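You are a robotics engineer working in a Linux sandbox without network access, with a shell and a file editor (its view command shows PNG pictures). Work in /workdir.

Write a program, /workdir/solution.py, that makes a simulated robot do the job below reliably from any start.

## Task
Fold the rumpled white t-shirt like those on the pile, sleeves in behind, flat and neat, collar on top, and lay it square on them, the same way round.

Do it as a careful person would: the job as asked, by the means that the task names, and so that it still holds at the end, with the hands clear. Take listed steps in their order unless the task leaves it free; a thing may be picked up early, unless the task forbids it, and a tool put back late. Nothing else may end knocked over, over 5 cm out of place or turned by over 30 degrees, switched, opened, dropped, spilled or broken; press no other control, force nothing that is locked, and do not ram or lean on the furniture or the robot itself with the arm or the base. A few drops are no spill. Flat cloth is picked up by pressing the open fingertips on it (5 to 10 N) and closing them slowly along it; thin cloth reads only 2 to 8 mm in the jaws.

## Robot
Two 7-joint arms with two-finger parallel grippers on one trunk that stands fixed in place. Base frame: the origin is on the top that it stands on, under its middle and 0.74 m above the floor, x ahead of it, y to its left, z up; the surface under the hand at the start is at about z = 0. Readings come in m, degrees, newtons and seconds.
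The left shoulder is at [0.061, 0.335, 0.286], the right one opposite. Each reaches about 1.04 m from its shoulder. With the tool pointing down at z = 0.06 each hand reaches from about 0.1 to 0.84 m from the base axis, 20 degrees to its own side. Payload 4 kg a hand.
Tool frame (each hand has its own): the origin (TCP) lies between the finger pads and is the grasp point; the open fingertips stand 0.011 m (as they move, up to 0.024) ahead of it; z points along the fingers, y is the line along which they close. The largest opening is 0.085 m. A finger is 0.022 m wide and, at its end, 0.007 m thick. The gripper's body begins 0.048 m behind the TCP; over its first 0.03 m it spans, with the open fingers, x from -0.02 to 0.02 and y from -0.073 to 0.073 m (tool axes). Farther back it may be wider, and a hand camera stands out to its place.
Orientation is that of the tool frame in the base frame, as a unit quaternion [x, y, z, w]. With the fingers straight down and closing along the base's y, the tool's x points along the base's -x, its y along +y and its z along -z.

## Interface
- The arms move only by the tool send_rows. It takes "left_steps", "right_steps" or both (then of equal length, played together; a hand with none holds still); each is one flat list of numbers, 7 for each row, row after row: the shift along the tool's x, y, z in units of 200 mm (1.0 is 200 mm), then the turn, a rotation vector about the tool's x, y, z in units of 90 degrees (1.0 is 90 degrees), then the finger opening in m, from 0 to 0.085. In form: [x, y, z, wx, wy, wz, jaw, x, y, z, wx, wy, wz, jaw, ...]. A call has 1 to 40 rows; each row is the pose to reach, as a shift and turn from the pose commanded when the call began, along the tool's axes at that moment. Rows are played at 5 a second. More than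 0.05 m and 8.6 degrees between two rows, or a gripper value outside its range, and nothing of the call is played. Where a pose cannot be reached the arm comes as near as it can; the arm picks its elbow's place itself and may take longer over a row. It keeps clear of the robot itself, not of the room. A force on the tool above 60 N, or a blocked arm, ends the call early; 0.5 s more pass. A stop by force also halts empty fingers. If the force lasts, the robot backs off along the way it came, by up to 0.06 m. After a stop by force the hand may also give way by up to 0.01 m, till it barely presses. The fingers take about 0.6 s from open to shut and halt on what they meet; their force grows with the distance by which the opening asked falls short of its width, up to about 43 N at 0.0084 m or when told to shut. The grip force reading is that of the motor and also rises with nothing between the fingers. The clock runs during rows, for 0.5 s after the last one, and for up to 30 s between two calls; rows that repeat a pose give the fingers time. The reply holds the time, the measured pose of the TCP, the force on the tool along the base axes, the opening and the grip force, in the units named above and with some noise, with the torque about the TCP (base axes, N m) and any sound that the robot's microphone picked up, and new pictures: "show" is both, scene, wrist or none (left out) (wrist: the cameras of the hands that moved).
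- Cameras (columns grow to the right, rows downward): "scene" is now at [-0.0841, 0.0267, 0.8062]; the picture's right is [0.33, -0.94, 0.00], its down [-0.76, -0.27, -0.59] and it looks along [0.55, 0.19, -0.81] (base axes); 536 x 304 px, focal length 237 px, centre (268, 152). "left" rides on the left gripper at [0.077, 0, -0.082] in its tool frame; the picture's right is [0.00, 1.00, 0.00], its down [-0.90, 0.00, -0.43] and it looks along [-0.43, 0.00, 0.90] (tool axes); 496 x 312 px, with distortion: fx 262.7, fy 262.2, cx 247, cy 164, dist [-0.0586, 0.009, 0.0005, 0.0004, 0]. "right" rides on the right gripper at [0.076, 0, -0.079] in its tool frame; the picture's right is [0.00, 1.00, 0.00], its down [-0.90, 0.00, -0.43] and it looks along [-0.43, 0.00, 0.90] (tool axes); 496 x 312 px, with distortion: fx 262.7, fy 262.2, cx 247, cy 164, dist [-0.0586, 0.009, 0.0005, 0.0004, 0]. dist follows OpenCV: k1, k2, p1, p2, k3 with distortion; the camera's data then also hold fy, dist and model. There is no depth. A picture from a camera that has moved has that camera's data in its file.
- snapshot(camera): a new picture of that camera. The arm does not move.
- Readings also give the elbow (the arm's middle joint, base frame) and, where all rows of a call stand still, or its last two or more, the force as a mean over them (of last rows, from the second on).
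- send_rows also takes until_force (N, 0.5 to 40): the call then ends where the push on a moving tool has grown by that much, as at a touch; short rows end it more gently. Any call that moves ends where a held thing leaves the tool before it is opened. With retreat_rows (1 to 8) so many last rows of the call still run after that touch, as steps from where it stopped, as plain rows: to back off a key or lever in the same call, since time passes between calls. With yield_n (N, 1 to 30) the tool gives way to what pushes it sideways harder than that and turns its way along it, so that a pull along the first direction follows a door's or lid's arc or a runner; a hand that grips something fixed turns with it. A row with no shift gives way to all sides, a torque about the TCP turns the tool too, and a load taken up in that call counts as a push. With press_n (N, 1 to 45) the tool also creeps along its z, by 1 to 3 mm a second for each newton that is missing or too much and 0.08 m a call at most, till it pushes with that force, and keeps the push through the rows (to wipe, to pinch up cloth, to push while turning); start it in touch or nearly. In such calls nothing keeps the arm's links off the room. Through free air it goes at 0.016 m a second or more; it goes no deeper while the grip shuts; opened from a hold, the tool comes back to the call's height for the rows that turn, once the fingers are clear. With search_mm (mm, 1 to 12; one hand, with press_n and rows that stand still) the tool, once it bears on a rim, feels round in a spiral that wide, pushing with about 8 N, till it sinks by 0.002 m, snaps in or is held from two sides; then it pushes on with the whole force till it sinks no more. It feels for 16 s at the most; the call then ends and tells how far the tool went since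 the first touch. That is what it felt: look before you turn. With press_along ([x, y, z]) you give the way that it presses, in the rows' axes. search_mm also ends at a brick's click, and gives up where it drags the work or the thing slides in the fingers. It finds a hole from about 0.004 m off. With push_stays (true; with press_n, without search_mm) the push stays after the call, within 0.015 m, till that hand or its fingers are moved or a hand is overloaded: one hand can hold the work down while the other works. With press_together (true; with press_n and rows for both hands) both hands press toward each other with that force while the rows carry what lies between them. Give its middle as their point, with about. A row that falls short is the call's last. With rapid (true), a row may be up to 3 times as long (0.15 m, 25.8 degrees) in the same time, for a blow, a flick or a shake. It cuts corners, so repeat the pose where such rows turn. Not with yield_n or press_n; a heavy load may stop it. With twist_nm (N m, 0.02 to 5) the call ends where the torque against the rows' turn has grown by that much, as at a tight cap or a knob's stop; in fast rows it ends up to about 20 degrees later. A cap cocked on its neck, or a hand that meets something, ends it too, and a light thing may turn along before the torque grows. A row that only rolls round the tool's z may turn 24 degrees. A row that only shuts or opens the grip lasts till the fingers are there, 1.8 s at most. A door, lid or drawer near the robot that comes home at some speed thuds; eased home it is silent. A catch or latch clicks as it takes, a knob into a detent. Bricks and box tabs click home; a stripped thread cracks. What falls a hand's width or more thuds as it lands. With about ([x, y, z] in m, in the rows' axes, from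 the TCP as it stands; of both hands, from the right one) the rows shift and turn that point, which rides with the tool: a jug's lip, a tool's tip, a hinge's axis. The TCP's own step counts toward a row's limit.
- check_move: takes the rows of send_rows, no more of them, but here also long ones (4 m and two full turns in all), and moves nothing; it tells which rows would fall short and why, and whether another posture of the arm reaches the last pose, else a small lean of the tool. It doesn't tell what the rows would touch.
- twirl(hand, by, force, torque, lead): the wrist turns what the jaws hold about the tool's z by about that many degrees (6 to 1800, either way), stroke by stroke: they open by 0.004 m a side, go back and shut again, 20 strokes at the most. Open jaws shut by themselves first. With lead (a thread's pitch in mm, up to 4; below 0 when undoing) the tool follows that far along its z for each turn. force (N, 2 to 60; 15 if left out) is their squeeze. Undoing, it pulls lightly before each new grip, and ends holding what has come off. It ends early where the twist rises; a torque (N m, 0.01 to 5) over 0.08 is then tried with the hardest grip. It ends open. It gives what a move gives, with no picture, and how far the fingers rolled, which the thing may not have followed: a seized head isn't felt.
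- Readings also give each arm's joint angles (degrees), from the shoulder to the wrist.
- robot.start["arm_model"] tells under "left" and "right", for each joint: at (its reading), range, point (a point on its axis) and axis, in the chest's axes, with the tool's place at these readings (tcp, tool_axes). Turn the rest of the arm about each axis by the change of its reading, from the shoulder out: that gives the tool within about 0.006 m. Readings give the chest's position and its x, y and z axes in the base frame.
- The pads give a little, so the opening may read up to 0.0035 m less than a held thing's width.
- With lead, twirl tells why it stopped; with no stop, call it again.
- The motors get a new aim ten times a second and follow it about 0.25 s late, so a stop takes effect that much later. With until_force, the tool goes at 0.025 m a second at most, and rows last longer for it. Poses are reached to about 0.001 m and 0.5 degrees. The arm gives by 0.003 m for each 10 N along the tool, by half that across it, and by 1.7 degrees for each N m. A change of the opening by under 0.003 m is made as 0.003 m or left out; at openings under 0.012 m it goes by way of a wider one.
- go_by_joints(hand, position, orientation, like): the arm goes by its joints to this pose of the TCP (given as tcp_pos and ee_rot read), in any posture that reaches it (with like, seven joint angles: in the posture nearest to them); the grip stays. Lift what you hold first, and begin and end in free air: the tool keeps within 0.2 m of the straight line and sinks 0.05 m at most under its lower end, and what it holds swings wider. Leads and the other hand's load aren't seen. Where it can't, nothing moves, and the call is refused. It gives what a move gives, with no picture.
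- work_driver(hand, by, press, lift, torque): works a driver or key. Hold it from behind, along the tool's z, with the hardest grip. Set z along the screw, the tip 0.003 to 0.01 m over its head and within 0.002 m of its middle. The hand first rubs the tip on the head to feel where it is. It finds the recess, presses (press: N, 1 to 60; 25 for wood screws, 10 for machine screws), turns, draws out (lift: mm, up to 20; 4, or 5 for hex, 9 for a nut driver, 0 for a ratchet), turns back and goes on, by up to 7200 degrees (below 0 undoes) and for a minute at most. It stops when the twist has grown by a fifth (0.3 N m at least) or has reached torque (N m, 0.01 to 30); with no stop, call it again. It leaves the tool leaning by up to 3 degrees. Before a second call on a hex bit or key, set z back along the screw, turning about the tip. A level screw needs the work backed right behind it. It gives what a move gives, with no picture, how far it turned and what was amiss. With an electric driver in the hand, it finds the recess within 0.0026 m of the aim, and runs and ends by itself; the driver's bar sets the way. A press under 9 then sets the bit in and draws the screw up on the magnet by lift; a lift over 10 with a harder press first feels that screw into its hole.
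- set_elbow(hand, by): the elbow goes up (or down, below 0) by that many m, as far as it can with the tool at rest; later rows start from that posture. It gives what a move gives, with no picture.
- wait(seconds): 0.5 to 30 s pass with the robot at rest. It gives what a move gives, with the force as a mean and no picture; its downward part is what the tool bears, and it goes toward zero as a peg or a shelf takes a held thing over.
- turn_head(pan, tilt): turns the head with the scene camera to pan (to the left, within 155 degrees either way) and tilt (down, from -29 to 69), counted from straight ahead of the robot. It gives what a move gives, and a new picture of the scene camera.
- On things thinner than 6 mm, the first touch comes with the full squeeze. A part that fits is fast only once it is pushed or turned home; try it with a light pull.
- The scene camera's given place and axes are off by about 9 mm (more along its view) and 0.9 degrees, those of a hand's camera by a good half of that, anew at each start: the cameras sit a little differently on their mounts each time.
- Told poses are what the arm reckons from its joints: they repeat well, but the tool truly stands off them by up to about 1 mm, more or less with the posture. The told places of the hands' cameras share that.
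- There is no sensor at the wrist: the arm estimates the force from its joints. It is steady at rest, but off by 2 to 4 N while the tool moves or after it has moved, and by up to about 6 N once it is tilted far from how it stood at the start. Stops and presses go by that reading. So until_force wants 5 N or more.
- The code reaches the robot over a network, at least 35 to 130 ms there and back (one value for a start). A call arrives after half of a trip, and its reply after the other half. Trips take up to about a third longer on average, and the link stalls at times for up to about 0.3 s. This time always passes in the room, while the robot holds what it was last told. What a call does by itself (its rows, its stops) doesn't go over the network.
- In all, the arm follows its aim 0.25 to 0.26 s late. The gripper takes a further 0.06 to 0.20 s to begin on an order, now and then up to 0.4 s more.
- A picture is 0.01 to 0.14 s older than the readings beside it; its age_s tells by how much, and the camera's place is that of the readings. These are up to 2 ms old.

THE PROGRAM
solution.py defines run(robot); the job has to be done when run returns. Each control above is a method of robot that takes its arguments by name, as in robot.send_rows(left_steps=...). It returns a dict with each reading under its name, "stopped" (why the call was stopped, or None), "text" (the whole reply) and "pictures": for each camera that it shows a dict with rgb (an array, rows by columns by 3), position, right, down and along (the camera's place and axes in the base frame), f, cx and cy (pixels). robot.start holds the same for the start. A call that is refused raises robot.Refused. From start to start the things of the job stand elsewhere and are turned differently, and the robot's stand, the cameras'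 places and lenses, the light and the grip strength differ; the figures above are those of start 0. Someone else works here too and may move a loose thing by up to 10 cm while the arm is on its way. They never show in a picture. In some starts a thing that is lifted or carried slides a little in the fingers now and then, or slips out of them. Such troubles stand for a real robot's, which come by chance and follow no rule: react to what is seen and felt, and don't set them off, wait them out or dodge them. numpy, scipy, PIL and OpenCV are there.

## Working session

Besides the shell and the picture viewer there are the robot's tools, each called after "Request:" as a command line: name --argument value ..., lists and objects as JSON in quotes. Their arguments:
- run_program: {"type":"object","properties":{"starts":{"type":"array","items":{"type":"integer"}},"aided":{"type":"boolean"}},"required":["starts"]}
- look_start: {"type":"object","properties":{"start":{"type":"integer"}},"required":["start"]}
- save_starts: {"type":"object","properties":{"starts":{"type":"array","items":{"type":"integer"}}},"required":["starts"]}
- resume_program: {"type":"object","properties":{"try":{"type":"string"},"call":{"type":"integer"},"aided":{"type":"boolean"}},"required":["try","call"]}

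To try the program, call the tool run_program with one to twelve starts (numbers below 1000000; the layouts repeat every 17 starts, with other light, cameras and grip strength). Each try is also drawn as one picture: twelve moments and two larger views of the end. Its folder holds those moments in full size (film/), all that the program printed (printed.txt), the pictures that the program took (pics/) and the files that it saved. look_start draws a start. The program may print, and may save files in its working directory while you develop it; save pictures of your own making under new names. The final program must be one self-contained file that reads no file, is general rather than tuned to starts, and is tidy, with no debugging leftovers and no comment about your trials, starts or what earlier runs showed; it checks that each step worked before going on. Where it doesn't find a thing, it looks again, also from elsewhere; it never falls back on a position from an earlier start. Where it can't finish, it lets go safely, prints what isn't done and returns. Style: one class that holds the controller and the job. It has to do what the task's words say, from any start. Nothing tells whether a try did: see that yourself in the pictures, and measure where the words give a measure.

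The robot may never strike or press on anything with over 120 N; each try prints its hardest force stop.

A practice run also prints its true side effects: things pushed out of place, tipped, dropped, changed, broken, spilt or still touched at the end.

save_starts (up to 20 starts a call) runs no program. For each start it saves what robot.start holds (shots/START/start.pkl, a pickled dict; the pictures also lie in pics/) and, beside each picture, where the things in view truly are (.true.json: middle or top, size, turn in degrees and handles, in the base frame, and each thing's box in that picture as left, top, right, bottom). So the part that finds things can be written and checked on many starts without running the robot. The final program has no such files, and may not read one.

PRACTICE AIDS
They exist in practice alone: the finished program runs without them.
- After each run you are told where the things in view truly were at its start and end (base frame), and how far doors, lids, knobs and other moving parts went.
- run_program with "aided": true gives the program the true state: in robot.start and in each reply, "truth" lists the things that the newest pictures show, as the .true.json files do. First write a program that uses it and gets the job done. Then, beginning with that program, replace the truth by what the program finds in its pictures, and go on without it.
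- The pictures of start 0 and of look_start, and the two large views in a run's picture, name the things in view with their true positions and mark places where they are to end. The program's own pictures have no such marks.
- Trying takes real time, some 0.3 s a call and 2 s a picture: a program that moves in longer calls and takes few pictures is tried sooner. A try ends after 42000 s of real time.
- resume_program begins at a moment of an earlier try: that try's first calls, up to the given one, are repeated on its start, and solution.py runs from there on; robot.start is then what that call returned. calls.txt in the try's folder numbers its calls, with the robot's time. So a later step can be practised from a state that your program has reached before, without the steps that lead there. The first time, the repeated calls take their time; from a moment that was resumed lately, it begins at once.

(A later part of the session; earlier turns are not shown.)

```bash
cd /workdir; sed -n 800,1190p job.py
```

```text
        mask = min(self.blobs(view, 0.012), key=lambda m: abs(view.cells[m].mean() - centre), default=None)
        if mask is None or abs(view.cells[mask].mean() - centre) > 0.15:
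            return None
        self.view, view.z, view.with_pile = self.outlined(view, mask), z, False
        return self.box_round(view, mask, way)

    def pile_in_view(self, hand, centre, top):
        box = self.box_in_view(hand, centre, top - 0.005)
        if not box or box.fill < 0.88 or not 0.14 < box.width < box.length < 0.35:
            return None
        ink = self.view.ink & grown(self.view.mask, -4)
        if ink.any() and dot(self.view.cells[ink].mean() - box.centre, box.way) > 0:
            box.way = -box.way
        box.top = top
        return box

    def pile_has_moved(self):
        """Measures the pile's place again."""
        pile = self.pile
        centre, way = pile.centre, pile.way
        for _ in range(2):
            last = pile.centre
            box = self.box_in_view(self.watch(last, 0.42), last, pile.top + (0.01 if self.loaded else -0.005), pile.way)
            if box and max(abs(box.length - pile.length), abs(box.width - pile.width)) < 0.02 + 0.04 * self.loaded:
                pile.centre, pile.way = box.centre, box.way
            if abs(pile.centre - last) < 0.03:
                break
        moved = abs(pile.centre - centre) + 0.15 * abs(pile.way - way) > 0.015
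        if moved:
            self.folding_places = self.landings = None
        return moved

    def height_from(self, one, other, cells, mask):
        """The height at which two pictures of a level surface agree best; None if they agree at none."""
        heights, scores = np.arange(0.005, 0.15, 0.002), []
        for z in heights:
            a, b = (self.flattened(picture, cells, z)[0] for picture in (one, other))
            a, b = ((cv2.GaussianBlur(im, (0, 0), 1) / (cv2.GaussianBlur(im, (0, 0), 6) + 1))[mask] for im in (a, b))
            scores.append(np.corrcoef(a.ravel(), b.ravel())[0, 1])
        return heights[np.argmax(scores)] if max(scores) > max(0.6, np.median(scores) + 0.2) else None

    def outlined(self, view, mask):
        """Adds one blob to a view, with the points of its outline that are plainly seen."""
        ring = border(mask)
        view.mask, view.ring, view.plain = mask, view.cells[ring], grown(view.seen, -3)[ring]
        view.outline, view.centre = view.ring[view.plain], view.cells[mask].mean()
        view.cut = view.ring[grown(view.free & ~view.seen, 3)[ring] & grown(view.free, -8)[ring]]
        return view

    def look(self, height=0.56, z=0.004):
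        """A top view of the whole shirt, whose edges are taken to lie at z."""
        for spots in ([] if self.last_seen is None else [self.last_seen], self.likely_places()):
            for spot in spots:
                views, cells, target, view = [], grid(spot, 0.55), spot, None
                while len(views) < 3:
                    views.append(self.top_view(self.watch(target, height), cells, z))
                    if views[-1].vacated.sum() * CELL ** 2 > 0.002 and self.pile_has_moved():
                        raise Mishap("the pile has moved")
                    whole = self.merged(views)
                    masks = self.blobs(whole, 0.008)
                    if not masks:
                        break
                    view = self.outlined(whole, masks[0])
                    if len(view.cut) < 8 and abs(view.centre - spot) < 0.12 + len(views) - 1:
                        break
                    target = view.centre
                    if len(view.cut) >= 8:
                        target = (view.cut[len(view.cut) // 4] + view.cut.mean()) / 2
                if view and len(view.outline) > 40:
                    self.view, self.last_seen, view.z, view.with_pile = view, view.centre, z, True
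                    return view
        raise Stuck("the shirt was not found")

    # ------------------------------------------------------- reading the shirt

    def pattern_distance(self, at):
        return sample(self.pattern_field, self.pattern_cells, at)

    @staticmethod
    def mirrored(at, normal, offset):
        return at - 2 * normal * (dot(at - MIDDLE, normal) - offset)

    def creased_distance(self, at, normal, offset):
        """Signed distance to the outline of a shirt that is folded over along one line."""
        both = np.minimum(self.pattern_distance(at), self.pattern_distance(self.mirrored(at, normal, offset)))
        return np.maximum(both, dot(at - MIDDLE, normal) - offset)

    def list_creases(self):
        """Lines along which the shirt may lie folded over, with its middle and area then."""
        cells, creases = grid(MIDDLE, 0.36, 0.01).ravel(), []
        lines = [(angle, offset) for angle in np.radians(np.arange(0, 360, 10)) for offset in np.arange(0, 0.22, 0.02)]
        for angle, offset in lines + [(0, 0.5)]:
            inside = self.creased_distance(cells, np.exp(1j * angle), offset) < 0
            creases.append((angle, offset, cells[inside].mean(), inside.sum() * 1e-4))
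        return [np.array(column) for column in zip(*creases)]

    @staticmethod
    def fitted(view, distance, guess):
        """Fits origin, turn and further numbers of a shape to the outline in a view."""
        def misses(p, at):
            return distance((at - complex(p[0], p[1])) * np.exp(-1j * p[2]), *p[3:])
        p = optimize.least_squares(misses, guess, args=(view.outline[::3],), loss="cauchy", f_scale=0.005,
                                   diff_step=None, x_scale=0.05, max_nfev=40).x
        near = view.seen[::2, ::2] & (np.abs(view.cells[::2, ::2] - view.centre) < 0.45)
        model, real = misses(p, view.cells[::2, ::2][near]) < 0, view.mask[::2, ::2][near]
        return SimpleNamespace(origin=complex(p[0], p[1]), way=np.exp(1j * p[2]), rest=p[3:],
                               match=(model & real).sum() / max(1, (model | real).sum()),
                               miss=np.minimum(np.abs(misses(p, view.outline)), 0.02).mean())

    def recognise(self, view):
        """The shirt that explains a view best, flat or folded over along one line."""
        area = view.mask.sum() * CELL ** 2
        angle, offset, middle, size = self.creases
        near = np.argsort(np.abs(np.log(size / area / 1.05)))[:220]
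        angle, offset, middle = angle[near], offset[near], middle[near]
        points = view.outline[np.linspace(0, len(view.outline) - 1, 50).astype(int)] - view.centre
        turns = np.radians(np.arange(0, 360, 7.5))
        local = points * np.exp(-1j * turns)[:, None, None] + middle[:, None]
        misses = np.abs(self.creased_distance(local, np.exp(1j * angle)[:, None], offset[:, None])).mean(-1)
        fits = []
        for _ in range(14):
            turn, i = np.unravel_index(misses.argmin(), misses.shape)
            origin = view.centre - middle[i] * np.exp(1j * turns[turn])
            fits.append(self.fitted(view, lambda at, a, d: self.creased_distance(at, np.exp(1j * a), d),
                                    [origin.real, origin.imag, turns[turn], angle[i], offset[i]]))
            misses[np.ix_(np.cos(turns - turns[turn]) > 0.95,
                          (np.cos(angle - angle[i]) > 0.9) & (np.abs(offset - offset[i]) < 0.05))] = 9
        return min(fits, key=lambda fit: fit.miss - 0.03 * fit.match)

    def flat_fit(self, view):
        """The flat shirt that comes nearest to a view."""
        turns = np.radians(np.arange(0, 360, 7.5))
        local = (view.outline[::6] - view.centre) * np.exp(-1j * turns)[:, None] + MIDDLE
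        misses = np.abs(self.pattern_distance(local)).mean(1)
        dips = np.flatnonzero((misses <= np.roll(misses, 1)) & (misses <= np.roll(misses, -1)))
        origins = view.centre - MIDDLE * np.exp(1j * turns)
        return min((self.fitted(view, self.pattern_distance, [origins[i].real, origins[i].imag, turns[i]])
                    for i in dips), key=lambda fit: fit.miss - 0.03 * fit.match)

    @staticmethod
    def edge_near(view, at, inward, limit=0.05):
        """Where a line toward the cloth meets its edge near a place; None if it does not."""
        line = at + inward * np.arange(-limit, limit + 0.02, 0.001)
        covered = sample(view.mask, view.cells, line[:, None] + inward * 1j * np.array([-0.006, 0, 0.006])).mean(1) > 0.5
        starts = np.flatnonzero(~covered[:-21] & covered[1:-20] & covered[20:-1])
        return line[min(starts, key=lambda i: abs(line[i] - at))] if len(starts) else None

    def pairs_to_hold(self, view, fit):
        """Shoulders or hem corners that lie free, and which way their front will face when lifted."""
        normal, offset = np.exp(1j * fit.rest[0]), fit.rest[1]
        pairs = []
        for name, (spot, sense, _) in HOLDS.items():
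            spots = np.array([spot, np.conj(spot)])
            bites = spots + sense * BITE
            beyond, opposite = dot(bites - MIDDLE, normal) - offset, self.mirrored(bites, normal, offset)
            covered = (self.pattern_distance(opposite) < 0) & (np.abs(opposite.imag) < HALF_WIDTH) & (np.abs(beyond) > 0.04)
            if covered.any() or (beyond.min() < -0.015 and beyond.max() > 0.015):
                continue
            lies = (lambda at: self.mirrored(at, normal, offset)) if beyond.sum() > 0 else (lambda at: at)
            inward = fit.way * unit(lies(bites[0]) - lies(spots[0]))
            edges = [self.edge_near(view, fit.origin + fit.way * lies(s), inward) for s in spots]
            if None in edges:
                continue
            local = lies((view.cells[view.ink & grown(view.mask, -2)] - fit.origin) / fit.way)
            chest = (local.real > 0.17) & (local.real < (0.36 if name == "shoulders" else 0.25))
            face_up = chest.sum() * CELL ** 2 > 1.2e-4
            pairs.append(SimpleNamespace(name=name, held=np.array(edges) + BITE * inward, inward=inward,
                                         front=inward if face_up else -inward))
        return pairs

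    def grips_on_outline(self, view):
        """Places on the outline to pinch, their inward directions, and how much each looks like a cuff or hem."""
        ring = ndimage.gaussian_filter1d(view.ring.real, 2, mode="wrap") + 1j * ndimage.gaussian_filter1d(
            view.ring.imag, 2, mode="wrap")
        inward = 1j * unit(np.roll(ring, -6) - np.roll(ring, 6))
        if sample(view.mask, view.cells, ring + 0.008 * inward).mean() < 0.5:
            inward = -inward
        patch = ring[:, None, None] + inward[:, None, None] * (
            np.arange(0.002, 0.026, 0.001)[:, None] + 1j * np.linspace(-0.016, 0.016, 9))
        shade = sample(np.log(view.rgb.max(-1) + 4), view.cells, patch)
        line = np.minimum(shade[:, :-8], shade[:, 8:]) - shade[:, 4:-4]
        stitched = np.clip(np.percentile(line, 30, axis=2).max(1) / 0.08, 0, 1)
        disc = grid(0, 0.045, 0.006).ravel()
        bulk = sample(view.mask, view.cells, ring[:, None] + disc[np.abs(disc) < 0.045]).mean(1)
        firm = sample(view.mask, view.cells, patch[:, -8:]).mean((1, 2)) > 0.9
        merit = np.where(view.plain & firm, stitched + 2 * (0.5 - bulk), -9)
        peaks = np.flatnonzero(merit == ndimage.maximum_filter1d(merit, 15, mode="wrap"))
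        best = peaks[np.argsort(-merit[peaks])[:8]]
        return ring[best], inward[best], merit[best]

    # ---------------------------------------------------------------- handling

    def holds(self, hand):
        return self.jaw[hand] == 0 and self.now[hand + "_grip_width"] > 0.0008

    def still_there(self, hand):
        """Whether the newest picture of a hand shows the cloth below it where it was seen before."""
        below = place(self.pose_of(hand))
        cells = grid(below, 0.2)
        cloth, seen = (sample(mask, self.view.cells, cells, 0) > 0 for mask in (self.view.mask, self.view.seen))
        bare = ~grown(cloth, 5)
        view = self.top_view(hand, cells, self.view.z, self.view.with_pile, bare)
        known = view.seen & seen & (np.abs(cells - below) < 0.09)
        wrong = known & np.where(view.cloth, bare, grown(cloth, -5))
        return (view.seen & bare).sum() < 30 or wrong.sum() <= 0.08 * known.sum()

    @staticmethod
    def pinching(p, inward, width, gap):
        """The pose at which the fingertips, that far apart, stand gap over the table with the inner one at p."""
        lean = abs(place(p[4:]))
        ahead = np.interp(width, [0, 0.03, 0.05], [FINGER, 0.0232, 0.0205])
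        return changed(p, -inward * width / 2, ahead * np.cos(lean) + 0.009 * np.sin(lean) + gap, width)

    def approach(self, choice, opening):
        """Brings the open fingers over their places, parks an idle arm and makes sure that the work can be done."""
        if choice.cost > FEASIBLE:
            raise Mishap("the arms cannot do that there")
        goals, hovers = {}, {}
        for hand, poses, q in zip(choice.hands, choice.poses, choice.postures):
            goals[hand], hovers[hand] = q, [changed(poses[0], jaw=opening)]
            if len(choice.hands) == 1:
                passed = self.follow(hand, q, between(poses, 5))
                goals[OTHER[hand]] = self.parking(OTHER[hand], passed, place(poses[0]))[0]
        self.travel(goals)
        self.move(hovers, "wrist")
        if not all(self.still_there(hand) for hand in choice.hands):
            raise Mishap("the cloth has moved")
        if not self.in_reach(dict(zip(choice.hands, choice.poses[:, 1:]))):
            raise Mishap("the arms would fall short")

    def pinch(self, choice, gap, opening):
        """Presses the open fingertips on the cloth and closes the outer finger toward the inner one."""
        empty = {hand: (poses[1], inward) for hand, poses, inward in zip(choice.hands, choice.poses, choice.inward)}

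        def go(*stages):
            self.move({hand: [self.pinching(*spot, share * opening, gap + above) for share, above in stages]
                       for hand, spot in empty.items()})

        for _ in range(3):
            go((1, 0.02), (1, 0.005), (1, 0), (1, 0), (0.74, 0), (0.48, 0), (0, 0), (0, 0), (0, 0))
            empty = {hand: (changed(p, 0.005 * inward), inward) for hand, (p, inward) in empty.items()
                     if not self.holds(hand)}
            if not empty:
                return
            go((0, 0.02), (1, 0.02))
            gap -= 0.001
        raise Mishap("the cloth was not caught")

    def handle(self, choice, gap=0.0005, opening=0.03, gently=False):
        """Pinches the cloth, takes it along the chosen ways and lets it go, brushing over its edge unless gently."""
        self.approach(choice, opening)
        self.pinch(choice, gap, opening)
        self.trail, ways = dict(zip(choice.hands, choice.poses[:, 1:-2])), {}
        for hand, poses in zip(choice.hands, choice.poses):
            end, swept, lifted = (changed(p, jaw=opening) for p in poses[-3:])
            release = [changed(end, jaw=0.017), swept] if gently else [end, changed((end + swept) / 2, z=end[2] + 0.002)]
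            ways[hand] = [*poses[2:-2], poses[-3], *release, swept, lifted]
        self.move(ways)
        self.trail, self.doubt = {}, 0.0

    @contextmanager
    def recovering(self):
        """After a mishap in the steps within, frees the hands for another try."""
        try:
            yield
        except Mishap as mishap:
            print("trying again:", mishap)
            self.let_go()

    def let_go(self):
        """Takes held cloth back the way it came, opens the hands and raises them."""
        trail, self.trail = self.trail, {}
        self.doubt = min(self.doubt + 0.7, 2.8)
        try:
            if any(self.holds(hand) for hand in trail):
                fine = {hand: between(poses, 8) for hand, poses in trail.items()}
                reached = sum(np.linalg.norm(poses[:, :3] - self.pose_of(hand)[:3], axis=1)
                              for hand, poses in fine.items()).argmin()
                self.move({hand: [changed(p, z=max(p[2], 0.05)) for p in poses[[reached, *range(reached // 8 * 8, -1, -8)]]]
                           for hand, poses in fine.items()})
        except Mishap as mishap:
            print("letting go here:", mishap)
        for hand in HANDS:
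            p = changed(self.pose_of(hand), jaw=max(self.jaw[hand], 0.05))
            try:
                self.move({hand: [p, changed(p, z=max(p[2], HOVER))]})
            except Mishap as mishap:
                print(f"the {hand} hand stays low:", mishap)

    @staticmethod
    def laying(held, inward, lifted, end, way, turn, drop, drag, stretch=0.0):
        """Ways on which two hands lift cloth that then hangs by drop, turn it and draw it down flat along way."""
        centre, low, high = held.mean(), FINGER + drop + 0.025, FINGER + drop + 0.05
        start = end - way * (drop + drag)
        centres = np.stack([np.full(len(end), centre), lifted, (lifted + start) / 2, start, end - 0.05 * way, end], 1)
        turns = np.exp(1j * np.angle(turn)[:, None] * np.array([0, 0.3, 0.65, 1, 1, 1]))[:, None]
        apart = (held - centre)[:, None] + unit(held - centre)[:, None] * stretch * np.array([0, 0.3, 0.5, 0.5, 0.5, 0.5])
        return (centres[:, None] + apart * turns,
                np.array([FINGER, high, high, low, 0.06, FINGER + 0.008]), inward[:, None] * turns)

    # ------------------------------------------------------------ spreading out

    def draw_out(self, view, grips, level=0.0):
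        """Hangs the shirt up by one of the grips, which lie on that level, and draws it down in a line; returns its end."""
        edge, inward, merit = grips
        strip = (np.linspace(-0.05, 0.48, 12)[:, None] + 1j * np.array([-0.08, 0, 0.08])).ravel()
        tip, way, cost = self.placements(strip, np.array([0, 0.46]), 4)
        cost += self.plan(tip[:, None, None] + way[:, None, None] * np.array([[0.03], [0.44]]), FINGER,
                          way[:, None, None] * np.array([[1], [-1]])).cost
        lines = tip[:, None] + way[:, None] * np.array([-0.06, 0.2, 0.42, 0.46])
        heights = np.array([FINGER + level, 0.3, 0.56, 0.33, 0.08, FINGER + 0.008])
        dragging = self.plan(lines[:, None], heights[2:], way[:, None, None]).cost + np.abs(tip - view.centre)
        line, grip = combinations(np.argsort(cost + dragging)[:30], np.arange(len(edge)))
        held = edge[grip] + BITE * inward[grip]
        at = np.c_[held, (view.centre + 0.6 * held + 0.4 * lines[line, 0]) / 2, lines[line]]
        across = inward[grip, None] * np.exp(1j * np.angle(-way[line] / inward[grip])[:, None] * [0, 0.25, 0.55, 0.85, 1, 1])
        choice = self.choose(self.plan(at[:, None], heights, across[:, None], hover=HOVER + level),
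                             cost[line] - 6 * merit[grip] + over(0.03, self.room(edge[grip], not level), 0.01))
        best = line[choice.index]
        self.handle(choice, level + 0.0005)
        self.last_seen = tip[best] + 0.23 * way[best]
        return lines[best, -1] + 0.04 * way[best]

    @staticmethod
    def far_ends(view, near):
        """The two ends of a drawn-out shirt, the one near a place first, and the ways into the cloth there."""
        far = view.ring[np.abs(view.ring - near).argmax()]
        tips = np.array([view.ring[np.argmax(np.abs(view.ring - far) - 0.3 * np.abs(view.ring - near))], far])
        inward = np.array([unit(view.cells[view.mask & (np.abs(view.cells - tip) < 0.05)].mean() - tip) for tip in tips])
        return tips + 0.004 * inward, inward

    def spreading_places(self):
        """Places where a shirt held by two far ends can be laid so that its other corners come within reach."""
        points = (np.linspace(-0.32, 0.02, 7)[:, None] + 1j * np.linspace(-0.2, 0.2, 9)).ravel()
        origin, way, cost = self.placements(points, np.array([0.21j, -0.21j, -0.28 + 0.14j, -0.28 - 0.14j]), 3, 0.02)
        for pair, inward in (([-0.27 + 0.135j, -0.27 - 0.135j], 1), ([-0.11 + 0.17j, -0.26 - 0.03j], 0.8 - 0.6j),
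                             ([-0.11 - 0.17j, -0.26 + 0.03j], 0.8 + 0.6j)):
            at = origin[:, None, None] + way[:, None, None] * np.array(pair)[:, None]
            cost = cost + 0.5 * np.minimum(self.plan(at, FINGER, inward * way[:, None, None]).cost, 3 * FEASIBLE)
        best = np.argsort(cost)[:70]
        return origin[best], way[best], cost[best]

    def open_up(self, view, ends, inward):
        """Lifts the shirt by its two far ends and lays it out between the hands."""
        held = ends + BITE * inward
        line, places = unit(held[0] - held[1]), self.spreading_places()
        index, lifted = combinations(np.arange(len(places[0])), [held.mean(), (held.mean() + EASY_SPOT) / 2])
        origin, way, cost = (part[index] for part in places)
        turn = 1j * way / line * np.sign(dot(1j * way, line) + 1e-6)
        choice = self.choose(self.plan(*self.laying(held, inward, lifted, origin, way, turn, 0.29, 0.07)),
                             cost + np.abs(origin - 0.3 * way - held.mean()) + 5 * np.abs(lifted - held.mean()))
        self.handle(choice)
        self.last_seen = origin[choice.index] - 0.14 * way[choice.index]

    def folding_cost(self, origin, way):
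        """How hard the hardest fold is for a shirt face down at each of the places, and how hard all that is left."""
        line = self.pile.width / 2
        steps = [self.side_fold(np.array([0.035 + HALF_WIDTH * 1j * side, 0.305 + 0.24j * side]), side, line) for side in (1, -1)]
        steps += [self.half_fold(start + np.array([1j, -1j]) * (line - 0.025), end) for start, end in ((0, LENGTH), (LENGTH, 0))]
        here, turn = origin[:, None, None], way[:, None, None]
        costs = np.array([self.plan(here + turn * at[:, [0, 2, -1]], z[..., [0, 2, -1]], turn * across, 0.02).cost
                          for at, z, across in steps])
        hardest = np.maximum(costs[:2].max(0), costs[2:].min(0))
        ends = costs[2:] + [self.finishing_cost(origin, way, sense) for sense in (1, -1)]
        return hardest, costs[:2].sum(0) + ends.min(0) + over(hardest, 0.6 * FEASIBLE, 1.2)

    def shirt_points(self):
        points = grid(MIDDLE, 0.3, 0.05).ravel()
        return np.concatenate([points[self.pattern_distance(points) < 0], PATTERN, np.linspace(-0.14j, 0.14j, 6) - 0.015])

    def places_to_lay(self, name):
        """Good places to fold the shirt at, with lengths of drag, if it is laid there by the named corners."""
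        if self.folding_places is None:
            handled = np.array([0.03 + 0.12j, 0.03 - 0.12j, 0.3 + 0.2j, 0.3 - 0.2j, 0.38])
            origin, way, cost = self.placements(self.shirt_points(), handled, 8, 0.025)
            self.folding_places = origin, way, cost + self.folding_cost(origin, way)[1]
        index, drag = combinations(np.argsort(self.folding_places[2])[:130], [0.065, 0.13])
        origin, way, cost = (part[index] for part in self.folding_places)
        spot, sense, drop = HOLDS[name]
        held = np.array([spot, np.conj(spot)]) + sense * BITE
        at = held[:, None] + sense * (drop + drag)[:, None, None] * np.array([1, 0])
        cost = cost + self.crowding(origin + way * at[:, :, 0].mean(1), way, np.array([-0.16j, 0, 0.16j]), 0.0) - 20 * drag
        descent = self.plan(origin[:, None, None] + way[:, None, None] * at, FINGER + np.array([drop + 0.025, 0.008]),
                            way[:, None, None]).cost
        best = np.argsort(cost + descent)[:60]
        return origin[best], way[best], drag[best], cost[best]

    def plan_laying(self, view, pairs, wanted):
        """The best way to lift the shirt by a pair of corners and lay it face down where it can be folded."""
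        options = []
        for pair in pairs:
```

```bash
cd /workdir; sed -n 1190,1580p job.py
```

```text
        for pair in pairs:
            (spot, sense, drop), places = HOLDS[pair.name], self.places_to_lay(pair.name)
            above = (pair.held.mean() + 2 * view.centre) / 3
            index, lifted = combinations(np.arange(len(places[0])), [above, pair.held.mean(), (above + EASY_SPOT) / 2, EASY_SPOT])
            origin, way, drag, cost = (part[index] for part in places)
            line = unit(pair.held[0] - pair.held[1])
            front = 1j * line * np.sign(dot(pair.front, 1j * line))
            plan = self.plan(*self.laying(pair.held, np.full(2, pair.inward), lifted, origin + way * (spot.real + sense * BITE),
                                          -sense * way, -sense * way / front, drop, drag, 0.008))
            plan.middle, plan.drag = origin + MIDDLE * way, drag
            cost = cost + 8 * (pair.name != wanted) + 5 * np.abs(lifted - above) + np.abs(plan.middle - view.centre)
            options.append(SimpleNamespace(name=pair.name, **vars(self.choose(plan, cost))))
        return min(options, key=lambda option: option.total, default=None)

    def flaws(self, view, shirt):
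        """How far a shirt is from lying flat on its face where it can be folded: 1 is just good, infinite will not do."""
        local = (view.cells - shirt.origin) / shirt.way
        body = (np.abs(local.imag) < HALF_WIDTH) & (np.abs(local.real - MIDDLE) < 0.25)
        body[body] = self.pattern_distance(local[body]) < -0.006
        judged = body & (view.seen | (self.room(view.cells) < -0.005))

        def bare(part):
            return 1 - view.mask[judged & part].mean() if (judged & part).any() else 0.0

        inner = grown(view.mask, -5)
        if (bare(body) > 0.06 or shirt.match < 0.8 or bare(local.real > 0.36) > 0.3
                or (view.ink & inner).sum() * CELL ** 2 > 1.2e-4):
            return {"shape": np.inf}
        grooves = cv2.morphologyEx(cv2.GaussianBlur(np.log(view.rgb[..., 2] + 4), (0, 0), 1.3), cv2.MORPH_BLACKHAT,
                                   cv2.getStructuringElement(cv2.MORPH_ELLIPSE, (9, 9))) > 0.06
        middle = inner & (np.abs(local.imag) < 0.115) & (np.abs(local.real - 0.2) < 0.168)
        return {"pleats": grooves[middle].sum() * CELL ** 2 / 0.0016,
                "corners": max(bare((side * local.imag > 0.11) & (local.real < 0.06)) for side in (1, -1)) / 0.35,
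                "ends": max(sum(bare((np.abs(local.imag - side * 0.06) < 0.04) & end) for end in (
                    local.real < 0.04, local.real > 0.375)) for side in (1, -1)) / 0.3,
                "place": (self.folding_cost(np.array([shirt.origin]), np.array([shirt.way]))[0][0] / FEASIBLE) ** 2}

    def spread_out(self):
        """Works on the shirt till it lies flat on its face; returns its place."""
        drawn_end, draws, lays, held_by = None, 0, 0, None
        for _ in range(24):
            with self.recovering():
                view = self.look()
                if self.home and box_distance(view.outline[:, None] - np.linspace(0, self.home.centre - self.pile.centre, 6),
                                              self.pile).min() > 0.02:
                    self.return_pile()
                    continue
                if drawn_end is not None and self.doubt < 2:
                    ends, inward = self.far_ends(view, drawn_end)
                    if abs(ends[0] - ends[1]) > 0.42 - 0.03 * draws:
                        self.open_up(view, ends, inward)
                        drawn_end = None
                    else:
                        drawn_end, draws = self.draw_out(view, (ends[1:], inward[1:], np.zeros(1))), draws + 1
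                    continue
                shirt = self.flat_fit(view)
                worst = max(self.flaws(view, shirt).values())
                good = worst < 1 + 0.35 * max(lays - 2, 0) + 0.2 * self.doubt
                if good and (held_by == "hem" or lays > 2 or self.doubt > 1):
                    return shirt
                fit = self.recognise(view)
                pairs = self.pairs_to_hold(view, fit) if fit.match > 0.8 and view.mask.sum() * CELL ** 2 > 0.06 else []
                choice = self.plan_laying(view, [pair for pair in pairs if pair.name == "hem" or not good],
                                          "shoulders" if held_by == "hem" else "hem")
                if good and (not choice or choice.cost > 0.7 * FEASIBLE):
                    return shirt
                if choice and choice.cost <= FEASIBLE and self.doubt < 2 and (lays % 5 < 4 or worst < 3):
                    self.handle(choice)
                    self.last_seen, held_by, lays = choice.middle, choice.name, lays + 1
                else:
                    drawn_end = self.draw_out(view, self.grips_on_outline(view))
                    draws, lays, held_by = 0, lays + (lays % 5 == 4), None
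        raise Stuck("the shirt could not be spread out flat")

    # ----------------------------------------------------------------- folding

    SENSE_BIAS = 0

    @staticmethod
    def side_fold(edges, side, line):
        """Ways on the shirt that turn points of one side over the line at that distance from its middle."""
        sleeve = edges.real[:, None] > 0.2
        line = line + 0.012 * sleeve        # the yoke folds in a wide bend, so the sleeve is taken less far
        radius = np.maximum(side * edges.imag[:, None] - SIDE_BITE - line, 0.01)
        angles = np.radians([0, 45, 90, 135, 180])
        across = line + radius * np.cos(angles) - 0.012 * angles / np.pi
        z = FINGER + (0.75 * radius + 0.008) * np.sin(angles) + 0.013 * angles / np.pi
        return edges.real[:, None] + 0.013 * sleeve * angles / np.pi + 1j * side * across, z, -1j * side

    @staticmethod
    def half_fold(edges, other_end):
        """Ways on the shirt that take one end over to the other, so that the collar ends beyond the hem."""
        sense = np.sign(other_end - edges.real.mean())
        held = edges + sense * BITE
        angles = np.radians([0, 45, 90, 135, 180])
        radius = (other_end - 0.028 - sense * BITE - held.real)[:, None] / 2
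        z = FINGER + 0.75 * np.abs(radius) * np.sin(angles) + 0.018 * angles / np.pi
        return held[:, None] + radius * (1 - np.cos(angles)), z, sense

    def plan_fold(self, shirt, at, z, inward, sweep):
        """The best way to follow ways on the shirt, pinching square to the edge or askew."""
        twists = np.array(list(product((0, 0.35, -0.35), repeat=len(at))))[..., None]
        plan = self.plan(shirt.origin + shirt.way * at, z, shirt.way * inward * np.exp(1j * twists), sweep)
        return self.choose(plan, 4 * np.abs(twists).sum((1, 2)))

    @staticmethod
    def sticking_out(view, shirt, side, line):
        """The points of the hem and of the sleeve that lie well beyond a fold line."""
        local = (view.cells[view.mask] - shirt.origin) / shirt.way
        edges = []
        for part in (local[np.abs(local.real - local.real[np.abs(local.imag) < line].min() - 0.035) < 0.012],
                     local[local.real > 0.2]):
            outmost = np.percentile(side * part.imag, 99.8 if len(part) > 3000 else 99) if len(part) else 0
            if outmost > line + 0.018:
                edges.append(part.real[side * part.imag > outmost - 0.02].mean() + 1j * side * outmost)
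        return np.array(edges)

    def refit(self, view, shirt, folded):
        """The place of a shirt and how far its sides reach, after the named side, if any, has been folded in."""
        def distance(at, reach):
            one, other = (reach if side == folded else shirt.reach[side] for side in (1, -1))
            return np.max([self.pattern_distance(at), at.imag - one, -at.imag - other], axis=0)

        fits = []
        for reach in (self.pile.width / 2, HALF_WIDTH + 0.05):
            origin = view.centre - shirt.way * self.pattern_cells[distance(self.pattern_cells, reach) < 0].mean()
            fits.append(self.fitted(view, distance, [origin.real, origin.imag, np.angle(shirt.way), reach]))
        fit = min(fits, key=lambda one: one.miss - 0.03 * one.match)
        if fit.match < 0.78:
            raise Misshapen("the shirt lost its shape")
        fit.reach = {side: fit.rest[0] if side == folded else shirt.reach[side] for side in (1, -1)}
        return fit

    def fold_sides(self, shirt):
        """Folds one side and then the other onto the back, till nothing sticks out."""
        half, folds, view, side = self.pile.width / 2 - 0.002, 0, self.view, 0
        shirt.reach = {1: 1.0, -1: 1.0}
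        for _ in range(10):
            with self.recovering():
                if view is None:
                    view = self.look()
                    shirt = self.refit(view, shirt, side)
                seen, view = view, None
                for side in (1, -1):
                    other = shirt.reach[-side]
                    line = np.clip(2 * half - other, half - 0.008, half + 0.008) if other < half + 0.025 else half
                    edges = self.sticking_out(seen, shirt, side, line if folds < 2 else max(line, half) + 0.006)
                    if len(edges):
                        break
                else:
                    return shirt
                if folds == 5:
                    break
                for some in (edges, edges[-1:]):
                    choice = self.plan_fold(shirt, *self.side_fold(some, side, line), 0.02)
                    if choice.cost <= FEASIBLE and self.doubt < 2:
                        break
                self.handle(choice, gently=True)
                folds += 1
        raise Misshapen("the sides do not stay folded")

    def finishing_cost(self, origin, way, sense):
        """How hard stacking is after shirts at these places are folded toward the collar (sense 1) or the hem (-1)."""
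        centres, costs = (part[:15] for part in self.places_for_pile())
        costs = costs - costs[0] + self.blocking(origin + way * (LENGTH / 2 + 0.108 * sense), way, centres)
        return np.minimum(costs.min(1) + over(np.abs(np.angle(-self.pile.way / way)), 1.3, 0.55), 6) - sense * self.SENSE_BIAS

    def fold_in_half(self, shirt):
        """Folds the strip in half; returns the way to the packet's open end and whether the collar is on top."""
        view, strip_area, done = self.view, self.view.mask.sum(), None
        for _ in range(5):
            with self.recovering():
                if view is None:
                    view = self.look()
                    if done and view.mask.sum() < 0.7 * strip_area:
                        return done
                    shirt = self.refit(view, shirt, 0)
                seen, view, options = view, None, []
                local = (seen.cells[seen.mask] - shirt.origin) / shirt.way
                ends = np.percentile(local.real, [0.5, 99.8])
                for sense, (end, other_end) in ((1, ends), (-1, ends[::-1])):
                    sides = np.percentile(local.imag[np.abs(local.real - end) < 0.06], [2, 98]) + [0.021, -0.021]
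                    edges = [self.edge_near(seen, shirt.origin + shirt.way * (end + 1j * across), sense * shirt.way)
                             for across in sides]
                    if None not in edges:
                        ways = self.half_fold((np.array(edges) - shirt.origin) / shirt.way, other_end)
                        choice = self.plan_fold(shirt, *ways, SWEEP)
                        options.append((choice.total + self.finishing_cost(np.array([shirt.origin]), np.array([shirt.way]),
                                                                           sense)[0], sense, choice))
                if not options:
                    break
                _, sense, choice = min(options)
                done = sense * shirt.way, sense < 0
                self.handle(choice, 0.0015)
                self.last_seen = shirt.origin + shirt.way * (MIDDLE + sense * 0.1)
                return done
        raise Misshapen("the shirt could not be folded in half")

    # ---------------------------------------------------------------- stacking

    def plan_sliding(self, starts, ends, way, loaded):
        """Plans to push the pile in straight lines with the sides of the open fingers."""
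        quarter = np.round(np.angle((ends - starts) / way) / (np.pi / 2))
        inward = way * 1j ** quarter
        depth, breadth = np.where(quarter % 2, [[self.pile.width], [self.pile.length]], [[self.pile.length], [self.pile.width]]) / 2
        slant = np.clip(np.angle((ends - starts) / inward), -0.52, 0.52)
        ahead = inward * np.exp(1j * slant)
        touch = starts + inward * (-depth - 0.013 + 1j * np.clip(-depth * np.tan(slant), 0.06 - breadth, breadth - 0.06))
        at = np.stack([touch - 0.028 * inward, touch, touch + ahead * dot(ends - starts, ahead)], 1)
        plan = self.plan(at[:, None], 0.019, -1j * inward[:, None, None], -0.02, PUSH_LEANS[int(loaded)], 0.17)
        plan.cost = plan.cost - loaded * self.awkwardness(pose(0j, 0, 0, PUSH_LEANS[1, 0]))
        return plan

    def slide_pile(self, goal, way):
        """Pushes the pile straight toward a place with its sides along a way, and looks where it has come to."""
        self.pile_has_moved()
        pile = self.pile
        way = pile.way * np.exp(1j * np.clip(np.angle(way / pile.way), -0.15, 0.15))
        choice = self.choose(self.plan_sliding(np.array([pile.centre]), np.array([goal]), way, self.loaded))
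        self.approach(choice, 0.085)
        hand, (_, behind, touch, end, back, lifted) = choice.hands[0], (changed(p, jaw=0.085) for p in choice.poses[0])
        self.move({hand: [behind]})
        self.home = self.home or SimpleNamespace(**vars(pile))
        try:
            self.move({hand: [touch, end, end]}, step=0.02)
        finally:
            pile.centre += place(self.pose_of(hand) - touch)
            self.folding_places = self.landings = None
        self.move({hand: [back, lifted]})
        self.doubt = 0.0
        self.pile_has_moved()

    def return_pile(self):
        """Slides the pile back to where it stood."""
        for _ in range(6):
            if self.home and abs(self.pile.centre - self.home.centre) > 0.022:
                with self.recovering():
                    self.slide_pile(self.home.centre, self.home.way)
        if self.home and abs(self.pile.centre - self.home.centre) > 0.04:
            raise Stuck("the pile could not be put back in its place")
        self.home = None

    def places_for_pile(self):
        """The pile's place and those that one push takes it to, by how well both hands can lay the shirt on it there."""
        if self.landings is None:
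            pile = self.pile
            slant, quarter, length = combinations(np.radians([-28, -14, 0, 14, 28]), np.arange(4), np.arange(0.07, 0.5, 0.04))
            centres = pile.centre + np.r_[0, length * pile.way * 1j ** quarter * np.exp(1j * slant)]
            passed = np.linspace(pile.centre, centres, 6)[1:, :, None] + pile.way * rim_of(pile)
            cost = np.r_[0, 2 + 4 * length + 2 * slant ** 2 + over(0.03, self.room(passed, False).min((0, 2)), 0.008)[1:]]
            at = centres[:, None, None] + pile.way * (np.array([[0.065j], [-0.065j]]) + [0.13, -0.108])
            cost += self.plan(at, pile.top + np.array([0.25, 0.04]), pile.way, 0.012, WIDE_LEANS, 0.18).cost
            some = 1 + np.flatnonzero(cost[1:] < 3 * FEASIBLE)
            here = np.full(len(some), pile.centre)
            pushes = [self.plan_sliding(here, centres[some], pile.way, False), self.plan_sliding(centres[some], here, pile.way, True)]
            cost[some] += sum(0.5 * plan.cost + over(plan.cost, 0.7 * FEASIBLE, 1) for plan in pushes)
            self.landings = centres[cost.argsort()], np.sort(cost)
        return self.landings

    def blocking(self, centre, way, goals):
        """The cost of folded shirts at these places being in the way of the pile, for each of its goals."""
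        rims = centre[:, None] + way[:, None] * rim_of(self.pile)
        gaps = box_distance(rims[..., None, None] - np.linspace(0, goals - self.pile.centre, 6), self.pile)
        return over(0.045, gaps.min((1, 2)), 0.009) * (np.abs(goals - self.pile.centre) > 0.04)

    def packet(self, way, collar_up):
        """Looks at the folded shirt: its way points to its open end, its front to where the collar faces when it hangs."""
        view = self.look(0.42, 0.018)
        box = self.box_round(view, view.mask, way)
        if box.fill < 0.8 or abs(box.length - self.pile.length) > 0.04 or abs(box.width - self.pile.width) > 0.035:
            raise Misshapen("the folded shirt is out of shape")
        box.front, box.level = box.way if collar_up else -box.way, 0.0
        return box

    def plan_carrying(self, packet, centre, way, level):
        """Plans to lift the folded shirt by the corners of its fold and draw it down, collar on top, at each place."""
        held = packet.centre + packet.way * (PACKET_BITE - packet.length / 2 + np.array([1j, -1j]) * (packet.width / 2 - 0.03))
        drop, way = packet.length - PACKET_BITE, np.broadcast_to(way, len(centre))
        at, z, across = self.laying(held, np.full(2, packet.way), np.full(len(centre), held.mean() + 0.7 * drop * packet.way),
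                                    centre - way * (packet.length / 2 - 0.01), -way, way / packet.front, drop, 0.035, 0.004)
        z = z + [packet.level, self.pile.top - 0.015, self.pile.top - 0.015, level + 0.005, level + 0.008, level + 0.008]
        return self.plan(at, z, across, 0.012, WIDE_LEANS, 0.18)

    def carry(self, packet, choice):
        self.handle(choice, packet.level + 0.004, PACKET_BITE + 0.008, gently=True)

    def put_aside(self, packet):
        """Lays the folded shirt where it is easier to take to the pile from; returns the way to its open end."""
        centre, way, cost = self.placements(rim_of(packet), np.array([0.13, -0.1]), 3, 0.03)
        centres, costs = (part[:15] for part in self.places_for_pile())
        cost += (costs + self.blocking(centre, way, centres)).min(1) + over(np.abs(np.angle(way / self.pile.way)), 0.8, 0.4)
        choice = self.choose(self.plan_carrying(packet, centre, way, 0.0), cost + 2 * np.abs(centre - packet.centre))
        self.carry(packet, choice)
        self.last_seen = centre[choice.index]
        return way[choice.index]

    def stack(self, way, collar_up):
        """Takes the folded shirt to the pile, which is first slid within reach of both hands if need be."""
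        self.pile_has_moved()
        slides = asides = 0
        for _ in range(9):
            with self.recovering():
                packet = self.packet(way, collar_up)
                centres, costs = self.places_for_pile()
                stays = np.abs(centres - self.pile.centre) < 0.04
                costs = costs / 2 + self.blocking(np.array([packet.centre]), np.array([packet.way]), centres)[0] + 3 * slides * ~stays
                best = np.argsort(costs - 1e3 * stays)[:25]
                centres = np.where(stays, self.pile.centre, centres)[best]
                choice = self.choose(self.plan_carrying(packet, centres, self.pile.way, self.pile.top), costs[best])
                if choice.total > (1.3 + asides) * FEASIBLE or choice.cost > FEASIBLE:
                    way, collar_up, asides = self.put_aside(packet), True, asides + 1
                elif choice.index:
                    self.slide_pile(centres[choice.index], self.pile.way)
                    slides += 1
                else:
                    self.carry(packet, choice)
                    self.loaded = True
                    return packet
        raise Misshapen("the folded shirt could not be taken to the pile")

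    def overhang(self):
        """How far the shirt sticks out over the pile's two ends and its two sides."""
        pile = self.pile
        if not self.box_in_view(self.watch(pile.centre, 0.42), pile.centre, pile.top + 0.012, pile.way):
            raise Misshapen("the shirt is not seen on the pile")
        local = (self.view.cells[self.view.mask] - pile.centre) / pile.way
        ends = np.array([np.percentile(part, [0.3, 99.7]) for part in (local.real, local.imag)])
        return ends * [-1, 1] + CELL - np.array([[pile.length], [pile.width]]) / 2

    def square_up(self, packet):
        """Lays the shirt on the pile anew till it sticks out nowhere."""
        pile = self.pile
        for tries in range(4):
            with self.recovering():
                beyond = self.overhang()
                if beyond.max() < 0.012 + 0.001 * tries:
                    return
                if beyond.max() > 0.06 or beyond.min(1).max() > 0.012 or tries == 3:
                    break
                slack = np.array([pile.length - packet.length, pile.width - packet.width]) / 2
                off = np.where(beyond.max(1) > 0.004, (beyond.max(1) + slack) * np.sign(beyond[:, 1] - beyond[:, 0]), 0)
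                packet.centre, packet.way, packet.front, packet.level = pile.centre + pile.way * complex(*off), pile.way, pile.way, pile.top
                self.carry(packet, self.choose(self.plan_carrying(packet, np.array([pile.centre]), pile.way, pile.top)))
        raise Misshapen("the shirt does not lie square on the pile")

    def take_off(self):
        """Draws the shirt off the pile and onto the table."""
        self.return_pile()
        for _ in range(4):
            with self.recovering():
                self.pile_has_moved()
                inward = self.pile.way * np.array([1, 1j, -1, -1j])
                self.draw_out(self.view, (self.pile.centre - 0.07 * inward, inward, np.zeros(4)), self.pile.top + 0.003)
                self.loaded = False
                return
        raise Stuck("the shirt lies on the pile, but not neatly")

    def survey(self):
        """Finds the table, the pile and the shirt, and makes sure of the cameras."""
        self.find_table()
        with self.recovering():
            self.check_walls()
        self.find_pile()
        for _ in range(3):
            with self.recovering():
                self.look()
                self.calibrate_cameras()
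                self.measure_pile(self.pile.centre)
                return

    def run(self):
        try:
            self.survey()
            for _ in range(3):
                try:
                    if self.loaded:
                        self.take_off()
                    self.square_up(self.stack(*self.fold_in_half(self.fold_sides(self.spread_out()))))
                    self.return_pile()
                    return
                except Misshapen as fault:
                    print("starting over:", fault)
            self.return_pile()
            raise Stuck("the shirt could not be folded neatly")
        except (Stuck, Mishap) as problem:
            self.let_go()
            print("not done:", problem)


def run(robot):
    ShirtFolder(robot).run()
```

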